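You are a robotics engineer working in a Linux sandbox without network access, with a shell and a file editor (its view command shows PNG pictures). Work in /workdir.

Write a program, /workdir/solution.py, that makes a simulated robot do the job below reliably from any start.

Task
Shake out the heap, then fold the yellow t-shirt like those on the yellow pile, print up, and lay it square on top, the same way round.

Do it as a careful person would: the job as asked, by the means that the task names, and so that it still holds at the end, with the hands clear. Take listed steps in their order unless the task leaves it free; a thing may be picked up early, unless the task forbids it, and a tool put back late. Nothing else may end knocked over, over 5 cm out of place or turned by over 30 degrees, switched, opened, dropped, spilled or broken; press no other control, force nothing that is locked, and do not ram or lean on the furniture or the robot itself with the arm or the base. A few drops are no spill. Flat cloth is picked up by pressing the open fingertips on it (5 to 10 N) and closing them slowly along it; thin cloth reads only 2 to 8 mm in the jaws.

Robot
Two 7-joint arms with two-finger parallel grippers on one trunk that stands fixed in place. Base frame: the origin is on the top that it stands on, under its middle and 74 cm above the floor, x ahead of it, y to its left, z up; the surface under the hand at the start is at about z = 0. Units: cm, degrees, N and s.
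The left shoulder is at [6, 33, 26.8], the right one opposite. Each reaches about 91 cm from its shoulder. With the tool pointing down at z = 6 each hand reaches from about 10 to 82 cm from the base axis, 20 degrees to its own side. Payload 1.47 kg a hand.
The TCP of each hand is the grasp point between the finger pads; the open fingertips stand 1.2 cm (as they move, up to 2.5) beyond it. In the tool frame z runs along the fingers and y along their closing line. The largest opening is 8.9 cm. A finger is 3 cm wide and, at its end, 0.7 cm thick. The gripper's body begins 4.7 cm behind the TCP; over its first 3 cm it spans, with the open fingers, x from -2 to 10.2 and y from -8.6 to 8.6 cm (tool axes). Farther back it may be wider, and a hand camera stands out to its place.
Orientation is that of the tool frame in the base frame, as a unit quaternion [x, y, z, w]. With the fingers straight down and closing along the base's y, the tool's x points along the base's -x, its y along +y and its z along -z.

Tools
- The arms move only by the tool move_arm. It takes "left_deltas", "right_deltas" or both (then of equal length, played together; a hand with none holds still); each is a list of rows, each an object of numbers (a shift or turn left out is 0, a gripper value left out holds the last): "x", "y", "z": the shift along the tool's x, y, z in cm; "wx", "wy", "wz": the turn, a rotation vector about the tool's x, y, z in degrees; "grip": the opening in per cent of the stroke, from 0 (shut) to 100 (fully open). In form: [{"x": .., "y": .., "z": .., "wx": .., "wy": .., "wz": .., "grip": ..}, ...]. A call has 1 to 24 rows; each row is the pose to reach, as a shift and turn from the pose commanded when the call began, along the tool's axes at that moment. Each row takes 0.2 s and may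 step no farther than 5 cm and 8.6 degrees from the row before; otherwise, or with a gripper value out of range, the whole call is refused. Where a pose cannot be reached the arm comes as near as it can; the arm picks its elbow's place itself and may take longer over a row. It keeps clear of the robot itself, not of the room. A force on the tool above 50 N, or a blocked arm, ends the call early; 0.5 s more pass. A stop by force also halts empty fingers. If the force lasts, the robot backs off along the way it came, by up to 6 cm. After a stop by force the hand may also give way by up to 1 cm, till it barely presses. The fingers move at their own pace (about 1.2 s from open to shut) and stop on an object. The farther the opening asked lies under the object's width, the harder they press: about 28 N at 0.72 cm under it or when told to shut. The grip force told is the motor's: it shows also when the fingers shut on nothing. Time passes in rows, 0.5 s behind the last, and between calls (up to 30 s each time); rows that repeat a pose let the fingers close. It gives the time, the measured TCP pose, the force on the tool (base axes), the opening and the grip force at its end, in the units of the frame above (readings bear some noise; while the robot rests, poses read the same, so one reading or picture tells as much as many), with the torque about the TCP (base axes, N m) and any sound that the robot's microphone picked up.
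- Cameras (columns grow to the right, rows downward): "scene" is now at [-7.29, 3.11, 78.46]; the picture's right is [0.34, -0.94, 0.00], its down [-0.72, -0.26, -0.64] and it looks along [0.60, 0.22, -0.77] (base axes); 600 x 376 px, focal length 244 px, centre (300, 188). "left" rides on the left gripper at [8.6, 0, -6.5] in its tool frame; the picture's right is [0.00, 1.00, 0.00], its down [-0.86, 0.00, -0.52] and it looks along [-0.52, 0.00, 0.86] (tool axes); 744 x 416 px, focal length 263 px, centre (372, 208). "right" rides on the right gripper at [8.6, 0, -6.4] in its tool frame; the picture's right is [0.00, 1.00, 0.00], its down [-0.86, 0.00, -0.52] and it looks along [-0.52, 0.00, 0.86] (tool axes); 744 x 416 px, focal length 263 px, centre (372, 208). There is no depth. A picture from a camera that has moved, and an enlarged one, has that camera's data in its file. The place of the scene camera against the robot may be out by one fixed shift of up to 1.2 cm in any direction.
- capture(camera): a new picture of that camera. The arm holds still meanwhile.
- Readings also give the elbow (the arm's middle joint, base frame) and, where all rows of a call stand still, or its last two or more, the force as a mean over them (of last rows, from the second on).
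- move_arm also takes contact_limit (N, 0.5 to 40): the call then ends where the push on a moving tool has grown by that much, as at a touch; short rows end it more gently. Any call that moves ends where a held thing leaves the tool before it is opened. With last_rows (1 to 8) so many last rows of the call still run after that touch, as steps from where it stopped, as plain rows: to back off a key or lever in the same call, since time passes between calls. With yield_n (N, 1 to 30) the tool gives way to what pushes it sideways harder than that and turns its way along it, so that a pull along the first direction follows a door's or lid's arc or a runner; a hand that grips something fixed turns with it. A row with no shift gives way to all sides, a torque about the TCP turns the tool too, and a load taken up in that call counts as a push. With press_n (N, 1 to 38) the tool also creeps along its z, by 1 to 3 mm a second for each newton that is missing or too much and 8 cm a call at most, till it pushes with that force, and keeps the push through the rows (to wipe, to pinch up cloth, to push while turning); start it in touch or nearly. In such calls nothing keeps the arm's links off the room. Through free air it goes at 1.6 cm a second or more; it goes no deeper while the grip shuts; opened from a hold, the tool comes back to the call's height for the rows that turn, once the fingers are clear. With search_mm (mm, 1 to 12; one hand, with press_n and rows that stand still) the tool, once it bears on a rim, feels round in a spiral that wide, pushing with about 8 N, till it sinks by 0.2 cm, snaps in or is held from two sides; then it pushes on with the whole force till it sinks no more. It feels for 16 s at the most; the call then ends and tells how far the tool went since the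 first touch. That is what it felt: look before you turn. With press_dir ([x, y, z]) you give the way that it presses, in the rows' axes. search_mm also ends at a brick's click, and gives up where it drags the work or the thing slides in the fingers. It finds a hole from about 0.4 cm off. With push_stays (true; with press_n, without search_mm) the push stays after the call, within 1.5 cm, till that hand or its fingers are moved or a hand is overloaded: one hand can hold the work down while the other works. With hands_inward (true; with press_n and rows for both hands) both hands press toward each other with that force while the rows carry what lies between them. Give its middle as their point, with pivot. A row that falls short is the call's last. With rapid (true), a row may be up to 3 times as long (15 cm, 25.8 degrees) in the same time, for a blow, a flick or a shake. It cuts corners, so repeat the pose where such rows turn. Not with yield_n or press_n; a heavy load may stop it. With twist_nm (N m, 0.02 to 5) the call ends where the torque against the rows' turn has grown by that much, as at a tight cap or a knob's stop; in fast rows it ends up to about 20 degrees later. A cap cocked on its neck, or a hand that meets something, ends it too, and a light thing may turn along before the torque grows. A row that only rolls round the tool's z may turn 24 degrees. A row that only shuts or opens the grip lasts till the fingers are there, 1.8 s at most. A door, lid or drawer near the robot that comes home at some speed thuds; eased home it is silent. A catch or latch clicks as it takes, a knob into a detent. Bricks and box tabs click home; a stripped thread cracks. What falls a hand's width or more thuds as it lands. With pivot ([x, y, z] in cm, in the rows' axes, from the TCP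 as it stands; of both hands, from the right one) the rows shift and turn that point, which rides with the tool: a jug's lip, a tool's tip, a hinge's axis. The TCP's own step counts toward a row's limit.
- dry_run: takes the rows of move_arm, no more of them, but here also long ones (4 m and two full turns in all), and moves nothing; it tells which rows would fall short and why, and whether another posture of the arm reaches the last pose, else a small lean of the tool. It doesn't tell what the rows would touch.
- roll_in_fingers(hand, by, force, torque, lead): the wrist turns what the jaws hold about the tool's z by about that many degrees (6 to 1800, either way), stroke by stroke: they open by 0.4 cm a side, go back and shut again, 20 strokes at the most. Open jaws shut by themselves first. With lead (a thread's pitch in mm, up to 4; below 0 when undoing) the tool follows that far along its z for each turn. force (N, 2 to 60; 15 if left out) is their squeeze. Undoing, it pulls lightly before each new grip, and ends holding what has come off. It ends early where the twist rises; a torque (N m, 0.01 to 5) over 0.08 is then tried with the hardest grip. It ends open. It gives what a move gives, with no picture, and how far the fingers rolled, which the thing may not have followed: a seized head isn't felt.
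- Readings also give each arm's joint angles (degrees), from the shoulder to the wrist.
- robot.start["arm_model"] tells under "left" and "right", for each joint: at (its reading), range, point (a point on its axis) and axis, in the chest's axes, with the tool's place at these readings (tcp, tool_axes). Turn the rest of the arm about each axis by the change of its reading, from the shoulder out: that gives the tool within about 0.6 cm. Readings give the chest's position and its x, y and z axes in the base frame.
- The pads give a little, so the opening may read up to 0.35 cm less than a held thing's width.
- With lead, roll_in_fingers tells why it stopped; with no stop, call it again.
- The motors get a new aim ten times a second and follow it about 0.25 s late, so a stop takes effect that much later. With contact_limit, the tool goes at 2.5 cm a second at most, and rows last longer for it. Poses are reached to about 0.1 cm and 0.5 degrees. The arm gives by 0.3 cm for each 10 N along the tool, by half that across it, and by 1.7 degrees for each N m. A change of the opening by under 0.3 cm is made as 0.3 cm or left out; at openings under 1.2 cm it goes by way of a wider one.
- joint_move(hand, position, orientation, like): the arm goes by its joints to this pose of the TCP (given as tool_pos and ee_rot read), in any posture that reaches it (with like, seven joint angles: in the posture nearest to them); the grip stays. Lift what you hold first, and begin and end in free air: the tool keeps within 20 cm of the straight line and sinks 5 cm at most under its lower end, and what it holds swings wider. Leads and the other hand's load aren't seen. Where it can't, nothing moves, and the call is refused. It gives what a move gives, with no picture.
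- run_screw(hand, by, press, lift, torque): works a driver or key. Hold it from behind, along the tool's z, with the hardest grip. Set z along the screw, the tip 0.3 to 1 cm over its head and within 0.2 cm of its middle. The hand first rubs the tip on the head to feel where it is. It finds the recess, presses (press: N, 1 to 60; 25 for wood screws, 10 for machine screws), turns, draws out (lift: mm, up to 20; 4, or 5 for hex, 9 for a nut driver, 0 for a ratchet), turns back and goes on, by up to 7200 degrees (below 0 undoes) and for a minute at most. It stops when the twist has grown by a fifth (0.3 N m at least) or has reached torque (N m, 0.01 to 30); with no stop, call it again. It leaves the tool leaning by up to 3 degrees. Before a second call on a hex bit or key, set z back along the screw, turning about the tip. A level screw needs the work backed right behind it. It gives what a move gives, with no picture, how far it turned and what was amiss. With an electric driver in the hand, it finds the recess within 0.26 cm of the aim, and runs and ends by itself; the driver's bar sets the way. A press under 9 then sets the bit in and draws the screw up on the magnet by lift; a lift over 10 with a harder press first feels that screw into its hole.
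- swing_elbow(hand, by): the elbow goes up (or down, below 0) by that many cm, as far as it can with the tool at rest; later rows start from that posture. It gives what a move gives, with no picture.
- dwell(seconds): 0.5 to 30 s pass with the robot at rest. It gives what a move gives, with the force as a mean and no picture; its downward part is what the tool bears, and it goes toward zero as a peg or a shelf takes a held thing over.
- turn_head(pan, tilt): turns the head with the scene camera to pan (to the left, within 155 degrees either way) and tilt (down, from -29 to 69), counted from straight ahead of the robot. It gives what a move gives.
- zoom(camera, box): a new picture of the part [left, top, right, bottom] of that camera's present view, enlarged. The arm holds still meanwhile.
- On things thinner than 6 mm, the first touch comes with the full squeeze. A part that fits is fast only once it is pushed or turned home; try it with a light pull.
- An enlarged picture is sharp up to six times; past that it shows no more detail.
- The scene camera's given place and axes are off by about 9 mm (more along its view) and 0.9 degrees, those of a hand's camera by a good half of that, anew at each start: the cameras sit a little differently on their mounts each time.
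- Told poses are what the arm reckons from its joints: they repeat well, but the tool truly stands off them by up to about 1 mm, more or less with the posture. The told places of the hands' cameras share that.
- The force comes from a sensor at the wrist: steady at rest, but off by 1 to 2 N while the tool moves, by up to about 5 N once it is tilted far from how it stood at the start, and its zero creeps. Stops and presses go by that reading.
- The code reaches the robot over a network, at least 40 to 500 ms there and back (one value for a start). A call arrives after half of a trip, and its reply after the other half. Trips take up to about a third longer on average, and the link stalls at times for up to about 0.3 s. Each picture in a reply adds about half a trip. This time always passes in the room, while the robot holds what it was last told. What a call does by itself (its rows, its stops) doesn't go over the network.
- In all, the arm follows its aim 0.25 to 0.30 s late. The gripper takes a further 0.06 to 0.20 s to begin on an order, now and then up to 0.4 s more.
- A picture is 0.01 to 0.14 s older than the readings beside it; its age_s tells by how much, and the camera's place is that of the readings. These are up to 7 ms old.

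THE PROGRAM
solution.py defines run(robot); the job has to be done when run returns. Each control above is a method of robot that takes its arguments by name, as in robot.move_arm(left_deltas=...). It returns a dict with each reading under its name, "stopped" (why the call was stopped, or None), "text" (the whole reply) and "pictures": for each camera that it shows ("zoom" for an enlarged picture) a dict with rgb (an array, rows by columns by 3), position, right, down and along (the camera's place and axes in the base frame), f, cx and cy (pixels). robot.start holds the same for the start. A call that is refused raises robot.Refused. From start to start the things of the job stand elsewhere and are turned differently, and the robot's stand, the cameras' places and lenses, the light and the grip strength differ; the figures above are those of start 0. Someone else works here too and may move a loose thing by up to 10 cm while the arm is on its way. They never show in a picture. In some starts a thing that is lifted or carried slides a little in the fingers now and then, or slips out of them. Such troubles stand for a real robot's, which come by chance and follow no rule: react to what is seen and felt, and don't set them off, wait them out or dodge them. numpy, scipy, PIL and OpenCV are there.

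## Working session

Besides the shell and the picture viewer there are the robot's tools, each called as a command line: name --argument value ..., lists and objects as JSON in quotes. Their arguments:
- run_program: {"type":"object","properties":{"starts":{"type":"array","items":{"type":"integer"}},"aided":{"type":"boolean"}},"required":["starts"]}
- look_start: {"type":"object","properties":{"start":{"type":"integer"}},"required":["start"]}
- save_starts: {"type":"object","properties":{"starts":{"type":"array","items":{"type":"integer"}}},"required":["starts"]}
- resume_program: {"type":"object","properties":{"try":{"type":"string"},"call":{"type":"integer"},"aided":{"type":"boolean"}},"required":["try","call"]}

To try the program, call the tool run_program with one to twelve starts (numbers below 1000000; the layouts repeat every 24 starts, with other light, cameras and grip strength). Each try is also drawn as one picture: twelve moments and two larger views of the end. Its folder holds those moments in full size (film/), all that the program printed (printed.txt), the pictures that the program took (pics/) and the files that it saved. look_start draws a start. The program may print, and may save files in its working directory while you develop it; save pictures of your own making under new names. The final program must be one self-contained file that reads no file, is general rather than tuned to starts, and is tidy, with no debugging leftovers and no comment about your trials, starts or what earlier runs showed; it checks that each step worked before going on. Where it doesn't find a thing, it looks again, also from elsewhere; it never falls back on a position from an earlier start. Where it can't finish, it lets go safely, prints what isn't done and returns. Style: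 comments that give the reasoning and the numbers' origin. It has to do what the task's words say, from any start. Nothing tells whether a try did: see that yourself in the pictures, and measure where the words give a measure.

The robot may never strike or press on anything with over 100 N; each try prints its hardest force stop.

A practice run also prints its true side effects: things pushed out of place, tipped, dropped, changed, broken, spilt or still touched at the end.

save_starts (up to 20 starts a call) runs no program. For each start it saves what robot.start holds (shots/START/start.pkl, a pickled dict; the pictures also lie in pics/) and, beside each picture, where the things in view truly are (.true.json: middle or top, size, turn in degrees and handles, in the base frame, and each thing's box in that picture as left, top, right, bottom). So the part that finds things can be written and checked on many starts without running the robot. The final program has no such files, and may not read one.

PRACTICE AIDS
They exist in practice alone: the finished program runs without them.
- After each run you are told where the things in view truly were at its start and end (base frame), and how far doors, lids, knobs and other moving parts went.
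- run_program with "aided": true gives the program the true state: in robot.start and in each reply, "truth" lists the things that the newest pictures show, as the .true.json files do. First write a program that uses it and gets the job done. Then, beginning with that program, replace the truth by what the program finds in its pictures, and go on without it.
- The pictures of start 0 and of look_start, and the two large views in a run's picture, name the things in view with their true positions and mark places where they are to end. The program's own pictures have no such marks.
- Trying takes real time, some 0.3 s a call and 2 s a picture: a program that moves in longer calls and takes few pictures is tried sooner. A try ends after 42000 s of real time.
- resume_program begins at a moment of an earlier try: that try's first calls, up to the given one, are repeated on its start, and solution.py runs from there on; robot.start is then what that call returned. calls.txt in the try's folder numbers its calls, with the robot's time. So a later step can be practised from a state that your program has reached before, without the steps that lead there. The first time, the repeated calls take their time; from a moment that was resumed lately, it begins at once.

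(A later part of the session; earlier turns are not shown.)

```bash
cd /workdir && cat src/d_job.py
```

```text
# ---------------------------------------------------------------------- the job

PILE_TOP = 4.1
PACKET_LENGTH = 22.7


class Style:
    direct, bite_opening, overhang, roll, sweep, half_stretch, lay_step = False, 45, 2.0, 0.0, 1.5, 1.0, 2.5


def tuck(frame, ends, way, lifts, floor, stretch=1.0):
    """Both hands' works for a fold between two points of the crease; way points to the flap."""
    half_jaw = AJAR * STROKE / 2
    tracks = []
    for end, lift in zip(ends, lifts):
        ahead, z = np.transpose([(0, 0), (-3, 4), (-lift - 2, lift), (2 - lift, lift - 2), (-1.5, floor + 1.4), (1, floor)])
        tracks.append(np.c_[end + (ahead[:, None] - half_jaw) * way, TIP + z])
    gap = tracks[1] - tracks[0]
    span = norm(gap[0]) * (1 + stretch / 40 * vec(0, 1, 1, 1, 1, 0.5))
    spread = (span - norm(gap))[:, None] / 2 * unit(gap[0])
    return [(frame.world(track), heading(way @ frame.axes), 15) for track in (tracks[0] - spread, tracks[1] + spread)]


def side_tuck(frame, side, hem=0.0, shoulder=41.6):
    ends = [vec(side * crease_x(y), y) for y in (hem + 1.8, shoulder - 1.8)]
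    return tuck(frame, ends, vec(side, 0), (10.0, 14.5), 0.9)


def half_tuck(frame, sides=(-8.6, 8.6), y=LENGTH - PACKET_LENGTH):
    return tuck(frame, [vec(x + k * 2.0, y) for k, x in zip((1, -1), sides)], vec(0, -1), (y, y), 1.8, Style.half_stretch)


def all_tucks(frame, sides=(1, -1)):
    return [side_tuck(frame, k) for k in sides] + ([] if Style.direct else [half_tuck(frame)])


def lay_profile(depth):
    """(ahead, z) from shaking to lying, for cloth that hangs `depth` cm from the fingertips.
    It touches down at a shallow slope, so the lowest edge trails instead of tucking under,
    and is drawn a little at the end to pull it smooth."""
    top = depth + TIP + 3
    return np.array([[depth / 2, top + 10], [depth + 3, top], [depth - 5, top - 7], [3, TIP + 2.2], [0, TIP + 0.8]])


SLEEVE_SPAN, HEM_SPAN, HEM_DEPTH = 43.0, 26.5, LENGTH - 2.5  # between the hands, and hanging from them
NARROW = 30
LOAD = [(k * 6.0, depth, 4.0) for k in (1, -1) for depth in (8, 16)]


class Layout:
    """Finds places on the table where the cloth has room and the hands can do their work."""

    CELL = 3

    def __init__(self, room, things):
        self.room = room
        self.grid = lattice(np.arange(-18, 85, self.CELL), np.arange(-60, 62, self.CELL))
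        self.free = np.minimum(room.free(self.grid), norm(self.grid[..., None, :] - things).min(-1) - 4)
        self.reach = {}
        for hand, high in product(HANDS, (False, True)):
            rooms = []
            for turn in (-100, 0, 100) if high else (-120, -60, 0, 60, 120):
                poses = np.concatenate([at_height(self.grid, 46.0 if high else TIP),
                                        bearing(hand, self.grid)[..., None] + turn, 0 * self.grid], -1)
                rooms.append(room.clearance_at(hand, within_reach(hand, poses) if high else poses))
            self.reach[hand, high] = np.maximum(np.max(rooms, 0), -10)

    def value(self, layer, points):
        cells = np.moveaxis((points[..., :2] - self.grid[0, 0]) / self.CELL, -1, 0)
        return ndimage.map_coordinates(layer, cells, order=1, cval=-20)

    def places(self, cloth, tasks, angles, hands=HANDS):
        """For each angle the best frame and its room. cloth: local points that must lie on free
        table; tasks: pairs of lists of local points, one list for each hand."""
        origins = lattice(np.arange(4, 70, 1.5), np.arange(-44, 46, 1.5)).reshape(-1, 2)
        found = []
        for angle in angles:
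            turned = Frame((0, 0), angle)

            def reached(hand, points):
                return np.min([self.value(self.reach[hand, p[2] > 25], origins + p[:2]) for p in turned.world(points)], 0)

            rooms = [self.value(self.free, origins + p) for p in turned.world(cloth)]
            for first, second in tasks:
                rooms.append(np.max([np.minimum(reached(h, first), reached(OTHER[h], second)) for h in hands], 0))
            # Of places that are all roomy enough, the one with the most room all round is taken.
            rooms = np.array(rooms)
            best = np.argmax(np.minimum(rooms.min(0), ENOUGH + 2) + 0.1 * np.minimum(rooms, 12).mean(0))
            found.append((rooms[:, best].min(), Frame(origins[best], angle)))
        return found

    def flat_places(self):
        """Frames for the open shirt, with what each is worth to the folds that follow."""
        tasks = [[work[0][[0, 2, -1]] for work in fold] for fold in all_tucks(Frame((0, 0), 90))]
        tasks.append([np.insert(lay_profile(HEM_DEPTH)[[1, -1]], 0, k * HEM_SPAN / 2, 1) for k in (1, -1)])
        found = []
        for clear, frame in self.places(PATTERN.outline[::20], tasks, np.arange(-180, 180, 15)):
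            if clear > -1:
                worths = [plan_pair(self.room, fold).worth for fold in all_tucks(frame)]
                found.append((min(merit(clear), *worths) + 0.3 * np.mean(worths), frame))
        return found


class Job:
    def __init__(self, robot):
        self.first_pictures = list(robot.start["pictures"].values())
        self.room = find_room(self.first_pictures)
        self.arms = Arms(robot, self.room)
        self.head, self.offsets = None, [np.zeros(2)]
        self.pile = self.pile_hand = self.layout = self.flat_places = None
        self.done = []  # what was done to the shirt since it was last shaken out

    # ---- looking

    def picture(self, camera):
        return self.arms.call("capture", camera=camera)["pictures"][camera]

    def scene(self, pan, tilt):
        if self.head != (pan, tilt):
            self.arms.call("turn_head", pan=pan, tilt=tilt)
            self.head = pan, tilt
        return self.picture("scene")

    def look_down(self, hand, centre, z, size):
        """The patch at a place, seen by a hand's camera from just high enough to show all of it:
        clear of the fingers the camera sees from 7 degrees one side of straight down to 42 the other."""
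        height = z + size / 1.02
        views = np.array([pose(hand, centre + (0.39 * (height - z) - 8.6) * along(yaw), height - 6.5, yaw)
                          for yaw in np.arange(0, 360, 20)])
        views = np.r_[views, within_reach(hand, views)]
        worths = merit(self.room.clearance_at(hand, views)) - abs(views[:, 3] - bearing(hand, views)) / 200
        self.arms.travel({hand: views[np.argmax(worths)]})
        seen = patches(self.picture(hand), self.room, z)
        return min(seen, key=lambda patch: norm(patch.centre - centre) - patch.area / 30, default=None)

    @staticmethod
    def nearer_hand(point):
        return min(HANDS, key=lambda hand: norm(point - SHOULDER[hand][:2]))

    def measure_packet(self, hand, centre, z):
        """Looks at a folded shirt from above, again if it is not in the middle of the view."""
        for _ in range(3):
            patch = self.look_down(hand, centre, z, 38)
            if patch is None:
                break
            if not patch.cut and norm(patch.centre - centre) < 4:
                return Packet(patch)
            centre = patch.centre
        raise Trouble("no folded shirt is seen there")

    def survey(self):
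        """Finds the pile and what else lies on the table."""
        self.arms.park()
        pictures = [self.picture(hand) for hand in HANDS] + [self.scene(pan, 58) for pan in (-115, -55, 0)]
        self.room = self.arms.room = find_room(self.first_pictures + pictures)
        things = [other_things(picture, self.room) for picture in pictures]
        seen = [patch for picture in pictures for patch in patches(picture, self.room, PILE_TOP)]
        for patch in sorted(seen, key=lambda p: -p.box()[3] - min(len(p.printed()), 200) / 1000):
            hand = self.nearer_hand(patch.centre)
            try:
                pile = self.measure_packet(hand, patch.centre, PILE_TOP)
            except Trouble:
                continue
            if pile.fill > 0.9:
                things += [pile.patch.points[::23], pile.patch.outline[::6], other_things(pile.patch.picture, self.room)]
                self.pile, self.pile_hand, self.layout = pile, hand, Layout(self.room, np.concatenate(things))
                self.flat_places = [(worth + 0.5 * self.stack_plan(Frame(frame.world((0, LENGTH - PACKET_LENGTH)), frame.angle))[0], frame)
                                    for worth, frame in self.layout.flat_places()]
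                self.arms.park()
                return
        raise Trouble("the yellow pile was not found")

    def trued(self, picture):
        """A picture of the head's camera, shifted by what the hands' cameras found it to be off."""
        offset = np.median(self.offsets, 0)
        return dict(picture, position=picture["position"] + np.r_[offset, 0], offset=offset)

    def off_pile(self, points):
        """How far points lie outside the pile's rectangle (negative: inside)."""
        return (abs(self.pile.local(points)) - (self.pile.width / 2, self.pile.length / 2)).max(-1)

    def look(self):
        """The loose shirt as the head sees it, enlarged; None if it is nowhere beside the pile."""
        for pan, tilt in ((0, 58), (40, 58), (-40, 58), (0, 40), (-90, 62), (-140, 58), (100, 62)):
            picture = self.trued(self.scene(pan, tilt))
            loose = [p for p in patches(picture, self.room, 0.5) if p.area * np.mean(self.off_pile(p.points) > 5) > 60]
            if loose and not loose[0].cut:
                pixels = project(picture, at_height(loose[0].outline, 0.5))
                box = np.r_[np.maximum(pixels.min(0) - 12, 0), np.minimum(pixels.max(0) + 12, picture["rgb"].shape[1::-1])]
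                enlarged = self.arms.call("zoom", camera="scene", box=box.astype(int).tolist())["pictures"]["zoom"]
                return min(patches(self.trued(enlarged), self.room, 0.5) + loose[:1],
                           key=lambda p: norm(p.centre - loose[0].centre) + 3 * (p is loose[0]))
        return None

    # ---- gripping

    def take(self, patch, paths, opening=AJAR, anchored=False, floor=0.0, near=9.0, alike=False):
        """Pinches at the start of each path. From just above, each hand's camera corrects the
        place; these corrections are returned. A hand that comes up empty tries farther in."""
        arms = self.arms
        draws = {h: anchored * unit(path[1, :2] - path[0, :2]) * opening * STROKE / 2 for h, path in paths.items()}
        starts = {hand: shifted(path[0], -draws[hand]) for hand, path in paths.items()}
        arms.travel({hand: raised(start, HOVER - TIP) for hand, start in starts.items()})
        shifts = {hand: self.correction(patch, hand, start[:2], near) for hand, start in starts.items()}
        if alike:
            shifts = dict.fromkeys(shifts, np.mean(list(shifts.values()), 0))
        empty = list(paths)
        for deeper in (0.0, 1.0, 2.0):
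            arms.pinch({h: shifted(starts[h], shifts[h] + deeper * patch.inward(starts[h][:2], 5.0)[0]) for h in empty},
                       opening, floor, draws)
            empty = [hand for hand in empty if not arms.holds(hand)]
            if not empty:
                return shifts
            arms.let_go(empty, opening)
        raise Trouble("the cloth would not be pinched")

    def correction(self, patch, hand, point, near):
        shift, agreement = realign(patch, self.picture(hand), point, near)
        if agreement < 0.85 or abs(shift).max() > 6:
            raise Trouble("the cloth is not where it was seen")
        if "offset" in patch.picture:
            self.offsets.append(patch.picture["offset"] + shift)
        return shift

    @staticmethod
    def rim_grip(patch, point):
        """Just inside the rim, closing across it: that takes the edge and little else."""
        point = patch.outline[np.argmin(norm(patch.outline - point))]
        inward = patch.inward(point, 3.5)[0]
        return point + 1.6 * inward, heading(inward)

    def shake(self, tops, times):
        beat = vec(-11, -11, 0, 0)
        self.arms.play({h: top + np.outer(np.tile(beat, times), vec(0, 0, 1, 0, 0, 0)) for h, top in tops.items()})

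    # ---- opening the heap

    def trail_plan(self, patch, tip, hand):
        """A way to lift the shirt by one tip and draw it out toward that hand's own side."""
        point, closing = self.rim_grip(patch, tip)
        idle = standing(elbow_up(OTHER[hand], self.arms.rest_pose(OTHER[hand])))
        task = [(0, 0, 12), (0, 50, 58)], [(0, 30, TIP), (0, 46, TIP)]
        cloth = list(product((-9, 0, 9), (10, 20, 30, 40, 52))) + [(0, 0)]
        plans = []
        for clear, frame in self.layout.places(cloth, [task], -90 * SIDE[hand] + vec(-20, -10, 0, 10, 20), [hand]):
            points = np.r_[at_height([point, point], vec(TIP, 16)), frame.world([(0, 36, 66), (0, 52, 57), (0, 0, 12)])]
            # The tool turns with the arm, as a twist does no harm to cloth hanging from one tip.
            turn = bearing(hand, points) - bearing(hand, point)
            plan = best_together({hand: ways_to_work(self.room, hand, points, closing + turn, 45), OTHER[hand]: idle})
            plans.append(Plan(plan.worth + merit(clear), plan.room, {hand: plan.paths[hand]}))
        return max(plans, key=lambda plan: plan.worth)

    def trail(self, patch, paths):
        """Lifts, shakes and draws out the shirt. What hung lowest then lies farthest from the hand."""
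        (hand, path), = paths.items()
        self.take(patch, paths)
        self.arms.follow({hand: path[1:3]}, 11, exact=8)
        self.shake({hand: path[2]}, 2)
        self.arms.follow({hand: path[3]}, 7, exact=8)
        self.arms.follow({hand: path[4]})
        self.arms.check_hold([hand])
        patch = self.look()
        if patch is None:
            raise Trouble("the shirt is not in view")
        return hand, patch, patch.farthest(lambda p: norm(p - path[4, :2]))

    def shake_out(self, patch):
        """Hung from any point, a shirt's lowest point is one of its corners, and hung from that,
        the corner across from it. Ends with the shirt laid down from these two."""
        arms, heaped = self.arms, patch.area < 500
        if heaped:
            patch = self.look_down(self.nearer_hand(patch.centre), patch.centre, 1.0, 34) or patch
            arms.park([OTHER[self.nearer_hand(patch.centre)]])
            tips = sorted(patch.tips(), key=lambda tip: patch.inward(tip, 6.0)[1])
        else:
            # What hung lowest between two hands is a corner already.
            a, b = patch.ends()
            tips = sorted(patch.tips(), key=lambda tip: -abs(Frame(a, heading(b - a)).local(tip)[0]))
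        plans = [self.trail_plan(patch, tip, self.nearer_hand(patch.centre if heaped else tip)) for tip in tips[:3]]
        plan = max(plans, key=lambda plan: min(plan.room, 1.0), default=Plan(0, -9, None))
        if plan.room < TOO_TIGHT:
            self.fetch(patch)
            return
        for count in range(3):
            hand, patch, tip = self.trail(patch, plan.paths)
< truncated lines 288-309 >
...       + np.minimum(self.room.free(points), 12) / 3)]
            floor = 1.0
        hand = self.nearer_hand(point)
        ways = ways_to_work(self.room, hand, at_height([point, point], vec(floor + TIP, 36)), 0, 90)
        best = np.argmax(merit(ways.rooms) - ways.costs / 4)
        need(ways.rooms[best])
        grip, top = ways.paths[best]
        arms.travel({hand: raised(grip, HOVER - TIP)})
        arms.pinch({hand: grip}, 65, floor, {hand: np.zeros(2)})
        arms.check_hold([hand])
        self.done = []
        arms.follow({hand: top})
        self.set_down(hand)

    def set_down(self, hand):
        arms = self.arms
        spot = pose(hand, vec(34, 6 * SIDE[hand]), 36)
        arms.travel({hand: spot}, [(0, 10, 4)])
        arms.follow({hand: raised(spot, -27)}, 7)
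        arms.let_go([hand])
        arms.park()

    @staticmethod
    def carry_works(grips, frame, sign, span, depth, slack):
        """Both hands' ways from their grips up to the shaking and down into a frame;
        sign tells on which side of the frame the first grip ends."""
        (a, _), (b, _) = grips
        turn = wrap(heading(sign * frame.axes[0]) - heading(a - b))
        profile = lay_profile(depth)
        middle = ((a + b) / 2 + frame.world((0, profile[0, 0]))) / 2
        works = []
        for k, (point, closing) in zip((1, -1), grips):
            halfway = middle + k * along(heading(a - b) + turn / 2) * norm(a - b) / 2
            points = np.r_[at_height([point, point, halfway], vec(TIP, 14, 0.7 * profile[0, 1])),
                           frame.world(np.insert(profile, 0, k * sign * span / 2, 1))]
            works.append((points, closing + turn * np.r_[0, 0, 0.5, np.ones(len(profile))], slack))
        return works, turn

    def best_carry(self, candidates, holder=None):
        """candidates: (worth of the place, works, turn). Plans the likeliest few in full.
        holder is the hand that has the second grip already."""
        plans = []
        for place, works, turn in sorted(candidates, key=lambda c: abs(c[2]) / 60 - c[0])[:30]:
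            if len(plans) >= 7 and max(plan.room for plan in plans) > 0:
                break
            if holder:
                holding = self.arms.pose(holder), self.arms.joints(holder)
                plan = best_together({OTHER[holder]: ways_to_work(self.room, OTHER[holder], *works[0]),
                                      holder: ways_to_work(self.room, holder, *works[1], holding=holding)})
            else:
                plan = plan_pair(self.room, works)
            plans.append(plan._replace(worth=place + plan.worth - abs(turn) / 90))
        plan = max(plans, key=lambda plan: (plan.room > TOO_TIGHT, plan.worth), default=Plan(0, -9, None))
        need(plan.room)
        return plan.paths

    def spread_plan(self, grips, holder=None, span=None, liking=0.0):
        span, depth = span or float(np.clip(norm(grips[0][0] - grips[1][0]) + 5, 30, 50)), 33.0
        lay = [np.insert(lay_profile(depth)[[1, -1]], 0, k * span / 2, 1) for k in (1, -1)]
        regrip = [[(k * 14, depth - 5, TIP), (k * span / 2, 0, TIP)] for k in (1, -1)]
        rim = subdivide(np.array([(0, -8), (8, -8), (span / 2 + 2, 0), (span / 2, 14), (14, depth), (0, depth)]), 2)
        angles = np.r_[-45:46:15, 150:211:15]
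        candidates = []
        for (clear, frame), sign in product(self.layout.places(np.r_[rim, rim * (-1, 1)], [lay, regrip], angles), (1, -1)):
            works, turn = self.carry_works(grips, frame, sign, span, depth, 60)
            if abs(turn) < 150 and clear > -2:
                # Drawn toward the robot, the far end lies where it is best seen and reached.
                candidates.append((merit(clear) - abs(wrap(frame.angle)) / 180 + liking * sign, works, turn))
        return self.best_carry(candidates, holder)

    def spread(self, paths, shakes):
        """Lifts the shirt by both grips, draws it taut, shakes it and lays it down."""
        arms = self.arms
        outward = {hand: unit(paths[hand][3, :2] - paths[OTHER[hand]][3, :2]) for hand in HANDS}
        planned = norm(paths[LEFT][3, :2] - paths[RIGHT][3, :2])
        span = min(norm(arms.pose(LEFT)[:2] - arms.pose(RIGHT)[:2]), planned)

        def at_span(index):
            return {hand: shifted(paths[hand][index], outward[hand] * (span - planned) / 2) for hand in HANDS}

        arms.follow({hand: np.r_[paths[hand][1:3], [top]] for hand, top in at_span(3).items()}, 9)
        # The cloth gives about 1 cm a newton, and a pinch holds at least 5 N.
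        while True:
            arms.check_hold(HANDS)
            pull = -np.mean([arms.reading(hand, "force")[:2] @ outward[hand] for hand in HANDS])
            if pull > 1.0 or span > planned + 6:
                break
            span += 2.5 if planned > 35 else 1.5
            arms.follow(at_span(3))
        span -= np.clip(pull - 0.8, 0, 2.5) * planned / 60
        if shakes:
            self.shake(at_span(3), shakes)
        laying = arms.sidestep(at_span(slice(4, None)))
        arms.follow({hand: path[0] for hand, path in laying.items()}, 7)
        arms.follow({hand: path[1:] for hand, path in laying.items()})
        arms.check_hold(HANDS)
        arms.let_go(HANDS)
        arms.park()

    def by_hem(self, patch, body):
        """Lays the shirt from its hem corners into a place for folding. It is turned over if it
        lies open without showing its print; under a collar flap the print cannot be told."""
        inset, grips = NARROW * STROKE / 2 - 0.4, []
        for k in (1, -1):
            way = unit(vec(k, -1))
            corner = patch.rim_from(body, HEM_CORNER * (k, 1) - 6 * way, way)
            grips.append((body.world(corner - inset * way), heading(way @ body.axes)))
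        face_down = patch.rim_from(body, vec(0, 20), vec(0, 1))[1] > 37 and len(patch.printed()) < FULL_PRINT / 3
        candidates = []
        for (worth, frame), sign in product(self.flat_places, (1, -1)):
            works, turn = self.carry_works(grips, Frame(frame.world((0, 1)), frame.angle), sign, HEM_SPAN, HEM_DEPTH, 30)
            if abs(turn) < 150:
                candidates.append((worth + 5 * sign * (-1 if face_down else 1), works, turn))
        paths = self.best_carry(candidates)
        self.take(patch, paths, NARROW)
        self.spread(paths, 0)

    def by_sleeves(self, patch, tips):
        face_down = len(patch.printed()) < FULL_PRINT / 3
        paths = self.spread_plan([self.rim_grip(patch, tip) for tip in tips], span=SLEEVE_SPAN, liking=2 if face_down else -2)
        self.take(patch, paths)
        self.spread(paths, 1)

    def by_diagonal(self, patch, corners):
        paths = self.spread_plan([self.rim_grip(patch, corner) for corner in corners])
        self.take(patch, paths)
        self.spread(paths, 2)

    def open_further(self, patch):
        """Lays the shirt down once more, from the best two corners that it shows; False if there are none."""
        done, body = self.done, find_hem(patch)
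        if body and done[-3:] != ["hem"] * 3:
            done.append("hem")
            self.by_hem(patch, body)
            return True
        shirt = Shirt(patch)
        if shirt.misfit > 1.9:
            return False
        hems, tips = ([shirt.free_corner(point * (k, 1)) for k in (1, -1)] for point in (HEM_CORNER, SLEEVE_TIP))
        if all(tip is not None for tip in tips) and done[-2:] != ["sleeves"] * 2:
            done.append("sleeves")
            self.by_sleeves(patch, tips)
            return True
        for corners in zip(hems, tips[::-1]):
            if all(corner is not None for corner in corners) and done[-1] != "diagonal":
                done.append("diagonal")
                self.by_diagonal(patch, corners)
                return True
        return False

    # ---- folding

    def fold_once(self, patch, works, floor, near):
        plan = plan_pair(self.room, works)
        need(plan.room)
        shifts = self.take(patch, plan.paths, AJAR, True, floor, near, alike=True)
        paths = {hand: shifted(path, shifts[hand]) for hand, path in plan.paths.items()}
        self.arms.follow({hand: path[1:3] for hand, path in paths.items()}, 4.0)
        self.arms.follow({hand: path[3:] for hand, path in paths.items()}, 3.0)
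        self.arms.check_hold(HANDS)
        self.arms.let_go(HANDS, NARROW)

    def fold_side(self, shirt):
        k, patch = shirt.open_sides[0], shirt.patch
        hem, shoulder = (patch.rim_from(shirt, vec(k * crease_x(y), y), vec(0, way))[1] for y, way in ((8, -1), (34, 1)))
        self.done.append("side")
        self.fold_once(patch, side_tuck(shirt, k, hem, shoulder), 0.0, 11.0)
        self.arms.park()

    def fold_across(self, shirt):
        """Gives the packet as a patch, and a frame at the middle of its fold."""
        patch, y = shirt.patch, shirt.neck - PACKET_LENGTH
        sides = [patch.rim_from(shirt, vec(0, y), vec(k, 0))[0] for k in (-1, 1)]
        if Style.direct:
            return patch, Frame(shirt.world((np.mean(sides), y)), shirt.angle)
        self.done.append("across")
        self.fold_once(patch, half_tuck(shirt, sides, y), 0.3, 26.0)
        self.arms.park()
        packet = self.measure_packet(self.pile_hand, shirt.world((0, y + PACKET_LENGTH / 2)), 1.5)
        return packet.patch, Frame(packet.world((0, -packet.length / 2)), packet.angle)

    # ---- stacking

    def stack_plan(self, fold, floor=0.0):
        """The way up from the middle of the fold, and the way down onto the pile."""
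        pile, hand = self.pile, self.pile_hand
        half_jaw = Style.bite_opening * STROKE / 2
        bite = half_jaw if Style.direct else 2 * half_jaw - 0.6
        depth = PACKET_LENGTH - bite
        carry = PILE_TOP + TIP + depth + 4
        if Style.direct:
            lift = [(0, 0, TIP + t * (carry - TIP)) for t in (0, 0.3, 0.6, 1)]
        else:
            lift = [(0, bite, TIP), (0, bite + 0.2 * depth, TIP + 0.5 * depth), (0, bite + 0.6 * depth, TIP + 0.95 * depth),
                    (0, bite + 0.8 * depth, carry - floor)]
        lift = fold.world(lift) + floor * UP
        end, top = bite - 0.5 - PACKET_LENGTH / 2, PILE_TOP + TIP
        back = end + depth + Style.overhang
        lay = pile.world([(0, back + 2, carry), (0, back, top + depth - Style.overhang / 4), (0, end + 0.5 * depth, top + 0.7 * depth - Style.overhang / 2),
                          (0, end + 2.5, top + 3.3), (0, end, top + 1.0)])

        def best(points, yaw, leans, costs):
            """The worth, the room and the path with the best of the leans."""
            paths = np.tile(pose(hand, points.mean(0), 0, yaw), (len(leans), len(points), 1))
            paths[..., :3], paths[..., 4:] = points, leans
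            paths[:, 1:] = within_reach(hand, paths[:, 1:])
            fine = subdivide(paths, 2)
            rooms = self.room.clearance(hand, fine, joints_along(hand, fine)).min(-1)
            worths = merit(rooms) - costs
            return worths.max(), rooms[worths.argmax()], paths[worths.argmax()]

        # The tool is tipped about the closing line alike at both ends, so the packet hangs straight.
        rolls = np.array(list(product((0, 20, 40), (-20, 0, 15, 30))))
        pitch = rolls @ np.array([(1, 1, 0.5, 0, 0), (0, 0, 0.5, 1, 1)])
        plans = []
        for yaw, turn, tip in product((90, -90), (0, 12, -12), (0, 10, -10, 20, -20)):
            up = best(lift, fold.angle + yaw + turn, tip * along(fold.angle + yaw + turn)[None, None], 0)
            down = best(lay, pile.angle + yaw + turn, tip * along(pile.angle + yaw + turn) + pitch[..., None] * pile.axes[1],
                        abs(rolls - Style.roll).sum(1) / 30)
            plans.append((min(up[0], down[0]) + 0.3 * (up[0] + down[0]) - abs(turn) / 8 - (tip / 12) ** 2,
                          min(up[1], down[1]), up[2], down[2]))
        return max(plans, key=lambda plan: plan[0])

    def stack(self, patch, fold, floor=0.0):
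        arms, hand = self.arms, self.pile_hand
        _, tight, up, down = self.stack_plan(fold, floor)
        need(tight)
        shift = self.take(patch, {hand: up}, Style.bite_opening, not Style.direct, floor + 0.4, 26.0 if Style.direct else 12.0)[hand]
        self.done.append("stack")
        arms.follow({hand: shifted(up[1:], shift)}, 3.5)
        arms.check_hold([hand])
        self.peek("lifted")
        arms.travel({hand: down[0]}, LOAD)
        arms.check_hold([hand])
        self.peek("over")
        arms.follow({hand: down[1:]}, Style.lay_step)
        self.peek("laid")
        back, rise = np.transpose([(0.3, 0.1), (0.8, 0.2), (1.3, 0.3), (1.3, 0.5), (2.3, Style.sweep), (3.5, Style.sweep),
                                   (4.3, Style.sweep + 1), (4.3, 5), (4.3, 9)])
        back = back * (1 if Style.sweep else 0.3)
        arms.play({hand: arms.pose(hand) + np.c_[np.outer(-back, self.pile.axes[1]), rise, np.zeros((len(back), 3))]}, {hand: NARROW})

    # ---- the whole

    def recover(self):
        """Sets down whatever is held, and clears the view."""
        arms = self.arms
        low = [hand for hand in HANDS if arms.pose(hand)[2] < 16]
        high = [hand for hand in HANDS if arms.holds(hand) and hand not in low]
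        if low + high[1:]:
            arms.let_go(low + high[1:])
        arms.park([hand for hand in HANDS if hand not in high[:1]])
        if high:
            self.done = []
            self.set_down(high[0])

    def step(self):
        """Looks at the shirt and does the next thing to it. True once it lies on the pile."""
        patch = self.look()
        if patch is None and "stack" not in self.done:
            raise Trouble("the shirt is not in view")
        if patch is None or self.off_pile(patch.points).min() < -5:
            self.fetch(patch)
            return False
        shirt = FaceUp(patch)
        if self.done and self.done.count("side") < 4 and self.foldable(shirt):
            if shirt.open_sides:
                self.fold_side(shirt)
                return False
            self.pile = self.measure_packet(self.pile_hand, self.pile.origin, PILE_TOP)
            self.stack(*self.fold_across(shirt))
            return True
        if not 0 < len(self.done) < 8 or not self.open_further(patch):
            self.shake_out(patch)
        return False

    def foldable(self, shirt):
        return not shirt.flaw and all(plan_pair(self.room, works).room > TOO_TIGHT for works in all_tucks(shirt, shirt.open_sides))

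    def work(self):
        self.survey()
        troubled = False
        for _ in range(30):
            try:
                if troubled:
                    self.recover()
                troubled = False
                if self.step():
                    return
            except Trouble as trouble:
                print("trying again:", trouble)
                troubled = True
        raise Trouble("the shirt is not folded and on the pile")

    def peek(self, tag):
        pass
```

```bash
cd /workdir && sed -n 286,312p src/d_job.py; cat src/c_arm.py
```

```text
        for count in range(3):
            hand, patch, tip = self.trail(patch, plan.paths)
            held = arms.pose(hand)
            # From corner to corner the shirt reaches 43 cm and more from under the raised hand.
            if count == 2 or (count >= heaped and norm(tip - held[:2]) > 41):
                break
            plan = self.trail_plan(patch, tip, OTHER[hand])
            need(plan.room)
            arms.let_go([hand])
            arms.park([hand])
        paths = self.spread_plan([self.rim_grip(patch, tip), (held[:2], held[3] - 90)], hand)
        self.take(patch, {OTHER[hand]: paths[OTHER[hand]]})
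        self.spread(paths, 2)
        self.done = ["heap"]

    def fetch(self, patch):
        """Brings a shirt from the pile or from a corner of the table to its middle."""
        arms = self.arms
        if patch is None:
            point, floor = self.pile.origin, PILE_TOP + 1.0
        else:
            points = patch.points[::7]
            point = points[np.argmax(np.minimum(np.minimum(-patch.outside(points), self.off_pile(points) - 2), 4)
                                     + np.minimum(self.room.free(points), 12) / 3)]
            floor = 1.0
        hand = self.nearer_hand(point)
        ways = ways_to_work(self.room, hand, at_height([point, point], vec(floor + TIP, 36)), 0, 90)


# -------------------------------------------------------------------- motion

ENOUGH = 3.0    # more clearance than this earns nothing: the room is known to about 2 cm
TOO_TIGHT = -0.6  # the balls stand out of the real arm by about this much
TIP = 2.6       # height of the TCP when nearly shut fingertips touch the table
HOVER = 12.0    # from here a hand camera sees 9 cm all round the coming grip
AJAR = 45       # per cent: 4 cm between the fingertips
STROKE = 0.089  # cm of opening for each per cent

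Ways = namedtuple("Ways", "paths joints rooms costs")
Plan = namedtuple("Plan", "worth room paths")


def merit(clearance):
    return np.minimum(clearance, ENOUGH) + 4 * np.minimum(clearance - 1, 0)


def need(clearance):
    if clearance < TOO_TIGHT:
        raise Trouble("there is no room for the arms there")


def standing(joints):
    return Ways(np.zeros((1, 1, 6)), joints[None, None], vec(99), vec(0))


def foreseen(room, hand, paths, joints, load=()):
    """What paths would bring that set out from these joints. An arm that stands too tight
    already may still move, so long as that gets no worse."""
    joints = joints_along(hand, paths, joints)
    rooms = room.clearance(hand, paths, joints, load)
    lengths = norm(np.diff(paths[..., :3], axis=1)).sum(1)
    return Ways(paths, joints, rooms[:, 1:].min(-1) - np.minimum(rooms[:, 0], 0), lengths / 40)


def best_together(choices):
    """Picks one way for each hand, out of hand -> Ways, so that the arms also keep apart."""
    left, right = (Ways(*(field[np.argsort(ways.costs - merit(ways.rooms))[:20]] for field in ways))
                   for ways in (choices[LEFT], choices[RIGHT]))
    rooms, gaps = np.minimum.outer(left.rooms, right.rooms), gaps_between(left.joints, right.joints)
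    worths = merit(np.minimum(rooms, gaps)) - np.add.outer(left.costs, right.costs) + 0.1 * np.minimum(gaps - 10, 0)
    i, j = np.unravel_index(np.argmax(worths), worths.shape)
    # The robot guards its arms against each other, so a near miss there does no harm.
    return Plan(worths[i, j], min(rooms[i, j], max(gaps[i, j], gaps[i, j] / 4)), {LEFT: left.paths[i], RIGHT: right.paths[j]})


def ways_to_work(room, hand, points, closing, slack, roll=0.0, holding=None):
    """The ways to pinch at the first point and carry on through the others, with the jaws
    closing along the given headings or up to slack degrees off them. The tool may tip
    about the closing line, which keeps both fingertips on the table; roll is a further lean.
    holding is the pose and the joints of a hand that has its grip already."""
    points = np.asarray(points, float)
    yaws = np.broadcast_to(closing, len(points)) + 90.0
    yaws = yaws - 180 * np.round(np.mean(yaws - bearing(hand, points)) / 180)
    kinds = np.array(list(product((-180, 0, 180), np.arange(-slack, slack + 1, 15), (0, -10, 10, -20, 20))), float)
    yaws = yaws + kinds[:, :1] + kinds[:, 1:2]
    winding = abs(yaws - bearing(hand, points)).max(1)
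    kinds, yaws = (a[winding <= max(180, winding.min())] for a in (kinds, yaws))
    paths = np.concatenate([np.broadcast_to(points, yaws.shape + (3,)), yaws[..., None],
                            kinds[:, 2, None, None] * along(yaws) + roll], -1)
    paths[:, 1:] = within_reach(hand, paths[:, 1:])
    costs = abs(kinds[:, 1]) / 50 + (kinds[:, 2] / 14) ** 2
    start, joints = raised(paths[:, :1], HOVER - TIP), None
    if holding:
        start[:], joints = holding
        paths[:, :1] = start
        costs = costs + abs(paths[:, 1, 3] - start[:, 0, 3]) / 60
    fine = np.concatenate([start, subdivide(paths, 3), raised(paths[:, -1:], HOVER - TIP)], 1)
    joints = joints_along(hand, fine, joints)
    return Ways(paths, joints, room.clearance(hand, fine, joints).min(-1), costs)


def plan_pair(room, works):
    """Shares two works (arguments of ways_to_work) out to the hands."""
    return max((best_together({hand: ways_to_work(room, hand, *work) for hand, work in zip(order, works)})
                for order in (HANDS, HANDS[::-1])), key=lambda plan: plan.worth)


def paths_between(hand, start, goal):
    """Paths through free air: straight or round the shoulder, level or over a rise."""
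    t = np.linspace(0, 1, 17)[:, None]
    swell = np.minimum(1, 4 * np.minimum(t, 1 - t))[:, 0]
    straight = start + t * (goal - start)
    ends, centre = np.array([start, goal]), SHOULDER[hand][:2]
    angles = np.interp(t[:, 0], (0, 1), bearing(hand, ends))
    radii = np.interp(t[:, 0], (0, 1), norm(ends[:, :2] - centre))
    paths = []
    rounds = [(None, 0), (0, 0), (15, -15), (17, -12), (19, -8), (20, 0), (22, 0), (24, 0), (28, 0), (36, 0)]
    for (radius, lean), level in product(rounds, (None, min(start[2], goal[2]), 22, 32, 42, 50)):
        path = straight.copy()
        if radius is not None:
            path[:, :2] = centre + along(angles) * (radii + swell * (radius - radii) * (radius > 0))[:, None]
            path[:, 4:] += along(angles) * (lean * swell)[:, None]
        if level is not None:
            path[:, 2] += swell * (max(level, min(start[2], goal[2])) - path[:, 2])
        paths.append(path)
    paths = np.array(paths)
    paths[:, 1:-1] = within_reach(hand, paths[:, 1:-1])
    return paths


def paths_round(hand, start, goal):
    """Paths that draw in, swing round the shoulder with the hand flat to it, and go out again.
    So hand and load fit between the arm's own base and the mast, which are 25 cm apart."""
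    ends, centre = np.array([start, goal]), SHOULDER[hand][:2]
    angles = bearing(hand, ends)
    polar = np.c_[angles, norm(ends[:, :2] - centre), ends[:, 2], ends[:, 3] - angles, ends[:, 4:]]
    stops = []
    for radius, level, side, early in product((16.5, 19, 22), (0, 32, 44), (90, -90), (0.05, 0.3)):
        swing = polar + np.outer((early, -early), polar[1] - polar[0])
        swing[:, 1:4] = radius, max(level, ends[:, 2].min()), side
        stops.append([polar[0], swing[0], swing.mean(0), swing[1], polar[1]])
    angle, radius, z, yaw, *lean = np.moveaxis(subdivide(np.array(stops), 4), -1, 0)
    paths = np.dstack([centre + along(angle) * radius[..., None], z, angle + yaw, *lean])
    paths[:, 1:-1] = within_reach(hand, paths[:, 1:-1])
    return paths


def joint_way(room, hand, start, goal, other, load=()):
    """A way from some joints to a pose, past the other arm, in legs over each of which the joints
    turn evenly. Gives its room and its stops. The stock ways keep the elbow up; where they are
    tight, their stops are moved at random, round by round, and the best are kept."""
    other = balls_of(OTHER[hand], other)

    def judge(stops):
        joints = subdivide(np.insert(stops, 0, start, 1), 5)
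        tcp, across = tcp_of(hand, joints), links(hand, joints)[1][..., 6, :, 0]
        apart = (cdist(balls_of(hand, joints).reshape(-1, 3), other) - RADII).min(1).reshape(tcp.shape[:2] + (-1,)) - RADII
        rooms = np.minimum(room.clearance(hand, tcp, joints, load), apart.min(-1))
        rooms = rooms[:, 1:] - np.minimum(rooms[:, :1], 0)
        # joint_move lets the tool stray by 20 cm from the straight line and sink by 5 cm.
        lowest = np.minimum(tcp[:, :-1:5, 2], tcp[:, 5::5, 2]).repeat(5, 1)
        lowest = np.maximum(lowest, min(tcp[0, 0, 2], goal[2]))
        rooms = np.min([rooms, 17 - norm(tcp - subdivide(tcp[:, ::5], 5))[:, 1:], 2 * (3.5 + tcp[:, 1:, 2] - lowest)], 0)
        turning = abs(np.diff(joints[:, ::5], axis=1)).max(2)
        costs = turning.sum(1) / 200 + (turning > 0).sum(1) / 3 + len(load) * abs(across[..., 2]).max(1) ** 2
        return rooms.min(1), merit(rooms.min(1)) + merit(rooms).mean(1) - costs

    here, last = poses_of(hand, start), elbow_up(hand, goal)
    postures = elbow_up(hand, np.r_[paths_between(hand, here, goal), paths_round(hand, here, goal)][:, [4, 5, 8, 11, 12, 16]])
    stops = np.concatenate([postures[:1, [5] * 4], *(postures[:, k] for k in ([2, 5, 5, 5], [1, 3, 5, 5], [0, 2, 4, 5]))])
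    rooms, worths = judge(stops)
    if rooms[worths.argmax()] < min(ENOUGH, room.clearance(hand, goal, last, load) - 0.3):
        random = np.random.default_rng(0)
        for spread in np.geomspace(9, 1.5, 24):
            best = stops[np.argsort(-worths)[:8]]
            moved = np.repeat(best, 15, 0)
            moved[:, :3] += spread * random.normal(size=(len(moved), 3, 7)) * (random.random((len(moved), 3, 1)) < 0.5)
            stops = np.r_[best, moved]
            rooms, worths = judge(stops)
    stops = stops[worths.argmax()]
    return rooms[worths.argmax()], stops[norm(np.diff(stops, axis=0, prepend=np.inf)) > 0]


class Arms:
    """Moves the arms and keeps the newest readings."""

    def __init__(self, robot, room):
        self.robot, self.room, self.last = robot, room, robot.start

    def call(self, control, **arguments):
        try:
            reply = getattr(self.robot, control)(**arguments)
        except self.robot.Refused as refusal:
            raise Trouble(f"{control} was refused: {refusal}") from None
        if "left_tool_pos" in reply:
            self.last = reply
        return reply

    def reading(self, hand, name):
        return np.array(self.last[f"{hand}_{name}"], float)

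    def axes(self, hand):
        return Rotation.from_quat(self.reading(hand, "ee_rot")).as_matrix()

    def pose(self, hand):
        return pose_of(hand, self.reading(hand, "tool_pos"), self.axes(hand), self.joints(hand)[6])

    def joints(self, hand):
        return self.reading(hand, "joint angles") * JOINT_SENSE[hand]

    def holds(self, hand):
        """Empty jaws read 0; two layers of this cloth read 0.2 cm and more."""
        return 0.1 < self.reading(hand, "gripper_width") < 2.2

    def play(self, tracks, grips=None, **options):
        """Runs hand -> poses, one a row. grips: hand -> an opening, or one for each row."""
        count = len(next(iter(tracks.values())))
        for first in range(0, count, 24):
            arguments, fast = dict(options), False
            for hand, track in tracks.items():
                part, axes = track[first:first + 24], self.axes(hand)
                turns = Rotation.from_matrix(axes.T @ tool_axes(part))
                rows = np.c_[(part[:, :3] - self.reading(hand, "tool_pos")) @ axes, turns.as_rotvec(degrees=True)]
                steps = np.diff(rows, axis=0, prepend=0)
                fast = fast or norm(steps[:, :3]).max() > 4.7 or norm(steps[:, 3:]).max() > 8.2
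                rows = [dict(zip(("x", "y", "z", "wx", "wy", "wz"), row.tolist())) for row in rows]
                if grips and hand in grips:
                    for row, grip in zip(rows, np.broadcast_to(np.array(grips[hand], float), count)[first:]):
                        if not np.isnan(grip):
                            row["grip"] = float(grip)
                arguments[hand + "_deltas"] = rows
            if fast:
                arguments["rapid"] = True
            self.check_stop(self.call("move_arm", **arguments))

    def check_stop(self, reply):
        """Any stop but for a slip means that something stands nearer than it was seen."""
        if reply["stopped"]:
            if "left the tool" not in reply["stopped"]:
                self.room.doubt = min(self.room.doubt + 1, 3)
            raise Trouble(f"a move was stopped: {reply['stopped']}")

    def paced(self, paths, step, turn=None):
        """Rows along hand -> path, evenly spaced by at most step cm and turn degrees."""
        turn = turn or (7.5 if step < 4.7 else 22.0)
        fine, effort = {}, 1e-6
        for hand, path in paths.items():
            fine[hand] = subdivide(np.vstack([self.pose(hand), path]), 6)
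            turns = Rotation.from_matrix(tool_axes(fine[hand]))
            effort = np.max(np.broadcast_arrays(effort, norm(np.diff(fine[hand][:, :3], axis=0)) / step,
                                                np.degrees((turns[:-1].inv() * turns[1:]).magnitude()) / turn), 0)
        spent = np.r_[0, np.cumsum(effort)]
        marks = np.linspace(0, spent[-1], int(np.ceil(spent[-1])) + 1)[1:]
        return {hand: np.stack([np.interp(marks, spent, c) for c in path.T], -1) for hand, path in fine.items()}

    def foresee(self, hand, paths, load=()):
        return foreseen(self.room, hand, paths, self.joints(hand), load)

    def follow(self, paths, step=4.5, turn=None, grips=None, exact=2.0):
        tracks = self.paced(paths, step, turn)
        for hand, track in tracks.items():
            path = subdivide(np.vstack([self.pose(hand), track]), 2)[None]
            if self.foresee(hand, path).rooms[0] < TOO_TIGHT:
                self.raise_elbow(hand, 1)
                need(self.foresee(hand, path).rooms[0] + 0.5)
        self.play(tracks, grips)
        for hand, track in tracks.items():
            if norm(self.pose(hand)[:3] - track[-1, :3]) > exact:
                raise Trouble(f"the {hand} arm fell short")

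    def sidestep(self, paths):
        """The paths, shifted all alike by up to 6 cm if that makes room."""
        shifts = np.array([np.r_[x, y, np.zeros(4)] for x, y in product((0, -2, 2, -4, 4, -6, 6), repeat=2)])
        tries = {hand: within_reach(hand, path + shifts[:, None]) for hand, path in paths.items()}
        rooms = [self.foresee(hand, subdivide(np.insert(ways, 0, self.pose(hand), 1), 3)).rooms for hand, ways in tries.items()]
        best = np.argmax(merit(np.min(rooms, 0) + 1) - norm(shifts) / 3)
        return {hand: ways[best] for hand, ways in tries.items()}

    def raise_elbow(self, hand, slack):
        lack = links(hand, elbow_up(hand, self.pose(hand)))[0][3, 2] - self.reading(hand, "elbow")[2]
        if lack > slack:
            self.check_stop(self.call("swing_elbow", hand=hand, by=float(lack)))

    def as_they_stand(self):
        return {hand: standing(self.joints(hand)) for hand in HANDS}

    def row_plan(self, goals, load):
        """Rows for all hands at once. They serve only where no elbow wanders sideways."""
        choices = self.as_they_stand()
        for hand, goal in goals.items():
            ways, posture = self.foresee(hand, paths_between(hand, self.pose(hand), goal), load), elbow_up(hand, goal)
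            wander = norm(links(hand, ways.joints[:, -1])[0][:, 3] - links(hand, posture)[0][3])
            wound = abs(ways.joints[:, -1] - posture).max(-1)
            choices[hand] = ways._replace(rooms=np.where((wander < 10) & (wound < 50), ways.rooms, -9))
        return best_together(choices)

    def joint_plan(self, goals, load):
        """Joint moves for one hand after the other: their room, and their (hand, joints) stops."""
        plans = []
        for order in permutations(goals):
            now, rooms, moves = {hand: self.joints(hand) for hand in HANDS}, [], []
            for hand in order:
                clear, stops = joint_way(self.room, hand, now[hand], goals[hand], now[OTHER[hand]], load)
                now[hand] = stops[-1]
                rooms.append(clear)
                moves += [(hand, stop) for stop in stops]
            plans.append((min(rooms), moves))
            if min(rooms) >= ENOUGH:
                break
        return max(plans, key=lambda plan: plan[0])

    def joint_move(self, hand, joints):
        """Where the robot finds no way by its joints, the tool takes the same way in rows."""
        path = poses_of(hand, np.linspace(self.joints(hand), joints, 7)[1:])
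        try:
            reply = self.call("joint_move", hand=hand, position=path[-1, :3].tolist(),
                              orientation=Rotation.from_matrix(tool_axes(path[-1])).as_quat().tolist(),
                              like=(joints * JOINT_SENSE[hand]).tolist())
        except Trouble:
            self.follow({hand: path}, 4.0, 12.0)
            self.raise_elbow(hand, 6)
        else:
            self.check_stop(reply)

    def travel(self, goals, load=()):
        """Takes one hand or both through free air to their goals, ending with the elbows up, as
        all plans count on that: in rows, or by the joints where that leaves more room."""
        rows = self.row_plan(goals, load)
        clear, moves = self.joint_plan(goals, load) if rows.room < ENOUGH else (-99, [])
        need(max(rows.room, clear))
        if rows.room >= max(min(clear - 0.5, ENOUGH), TOO_TIGHT):
            # Fast rows cut corners, so they need room, and they would swing a load.
            step, turn = (4.0, 12.0) if load else (float(np.clip(3 * rows.room, 4.5, 10)), 20.0)
            self.follow({hand: rows.paths[hand][1:] for hand in goals}, step, turn)
        else:
            for move in moves:
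                self.joint_move(*move)

    def rest_pose(self, hand):
        """Ahead of its shoulder and high, the arm hides nothing of the table's middle."""
        spots = np.array([pose(hand, SHOULDER[hand][:2] + 23 * along(-SIDE[hand] * a), 32) for a in (0, 10, 20, 30)])
        return spots[np.argmax(np.minimum(self.room.clearance_at(hand, spots), ENOUGH + 1))]

    def park(self, hands=HANDS):
        goals = {hand: self.rest_pose(hand) for hand in hands}
        goals = {hand: goal for hand, goal in goals.items() if norm(goal[:3] - self.pose(hand)[:3]) > 1}
        if goals:
            self.travel(goals)

    def pinch(self, grips, opening, floor, draws):
        """Sets the open fingertips on the cloth at hand -> pose, presses with 7 N and shuts them.
        Meanwhile each hand slides by its draw, which can keep one finger in its place."""
        self.follow({h: [np.r_[p[:2], floor + TIP + z, p[3:]] for z in (3.5, 0.7)] for h, p in grips.items()},
                    2.5, grips=dict.fromkeys(grips, opening))
        for _ in range(3):
            self.call("move_arm", press_n=7, **{hand + "_deltas": [{}] * 3 for hand in grips})
            if all(self.reading(hand, "force")[2] > 3 for hand in grips):
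                break
        rows = {}
        for hand in grips:
            x, y, z = (np.r_[draws[hand], 0] @ self.axes(hand)).tolist()
            rows[hand + "_deltas"] = [{"x": x * t, "y": y * t, "z": z * t, "grip": opening * (1.0 - shut)}
                                      for t, shut in ((0.15, 0.25), (0.4, 0.5), (0.65, 0.75), (0.9, 1), (1, 1), (1, 1))]
        self.call("move_arm", press_n=7, **rows)

    def check_hold(self, hands):
        for hand in hands:
            if not self.holds(hand):
                raise Trouble(f"the {hand} hand holds no cloth")

    def let_go(self, hands, opening=AJAR):
        """Opens where the hands are, then draws those that are low straight up out of the cloth."""
        rise = np.outer(vec(0.1, 0.2, 0.3, 0.5, 2.0, 5.0, 9.0), vec(0, 0, 1, 0, 0, 0))
        self.play({h: self.pose(h) + rise * (self.pose(h)[2] < 20) for h in hands}, dict.fromkeys(hands, opening))
```

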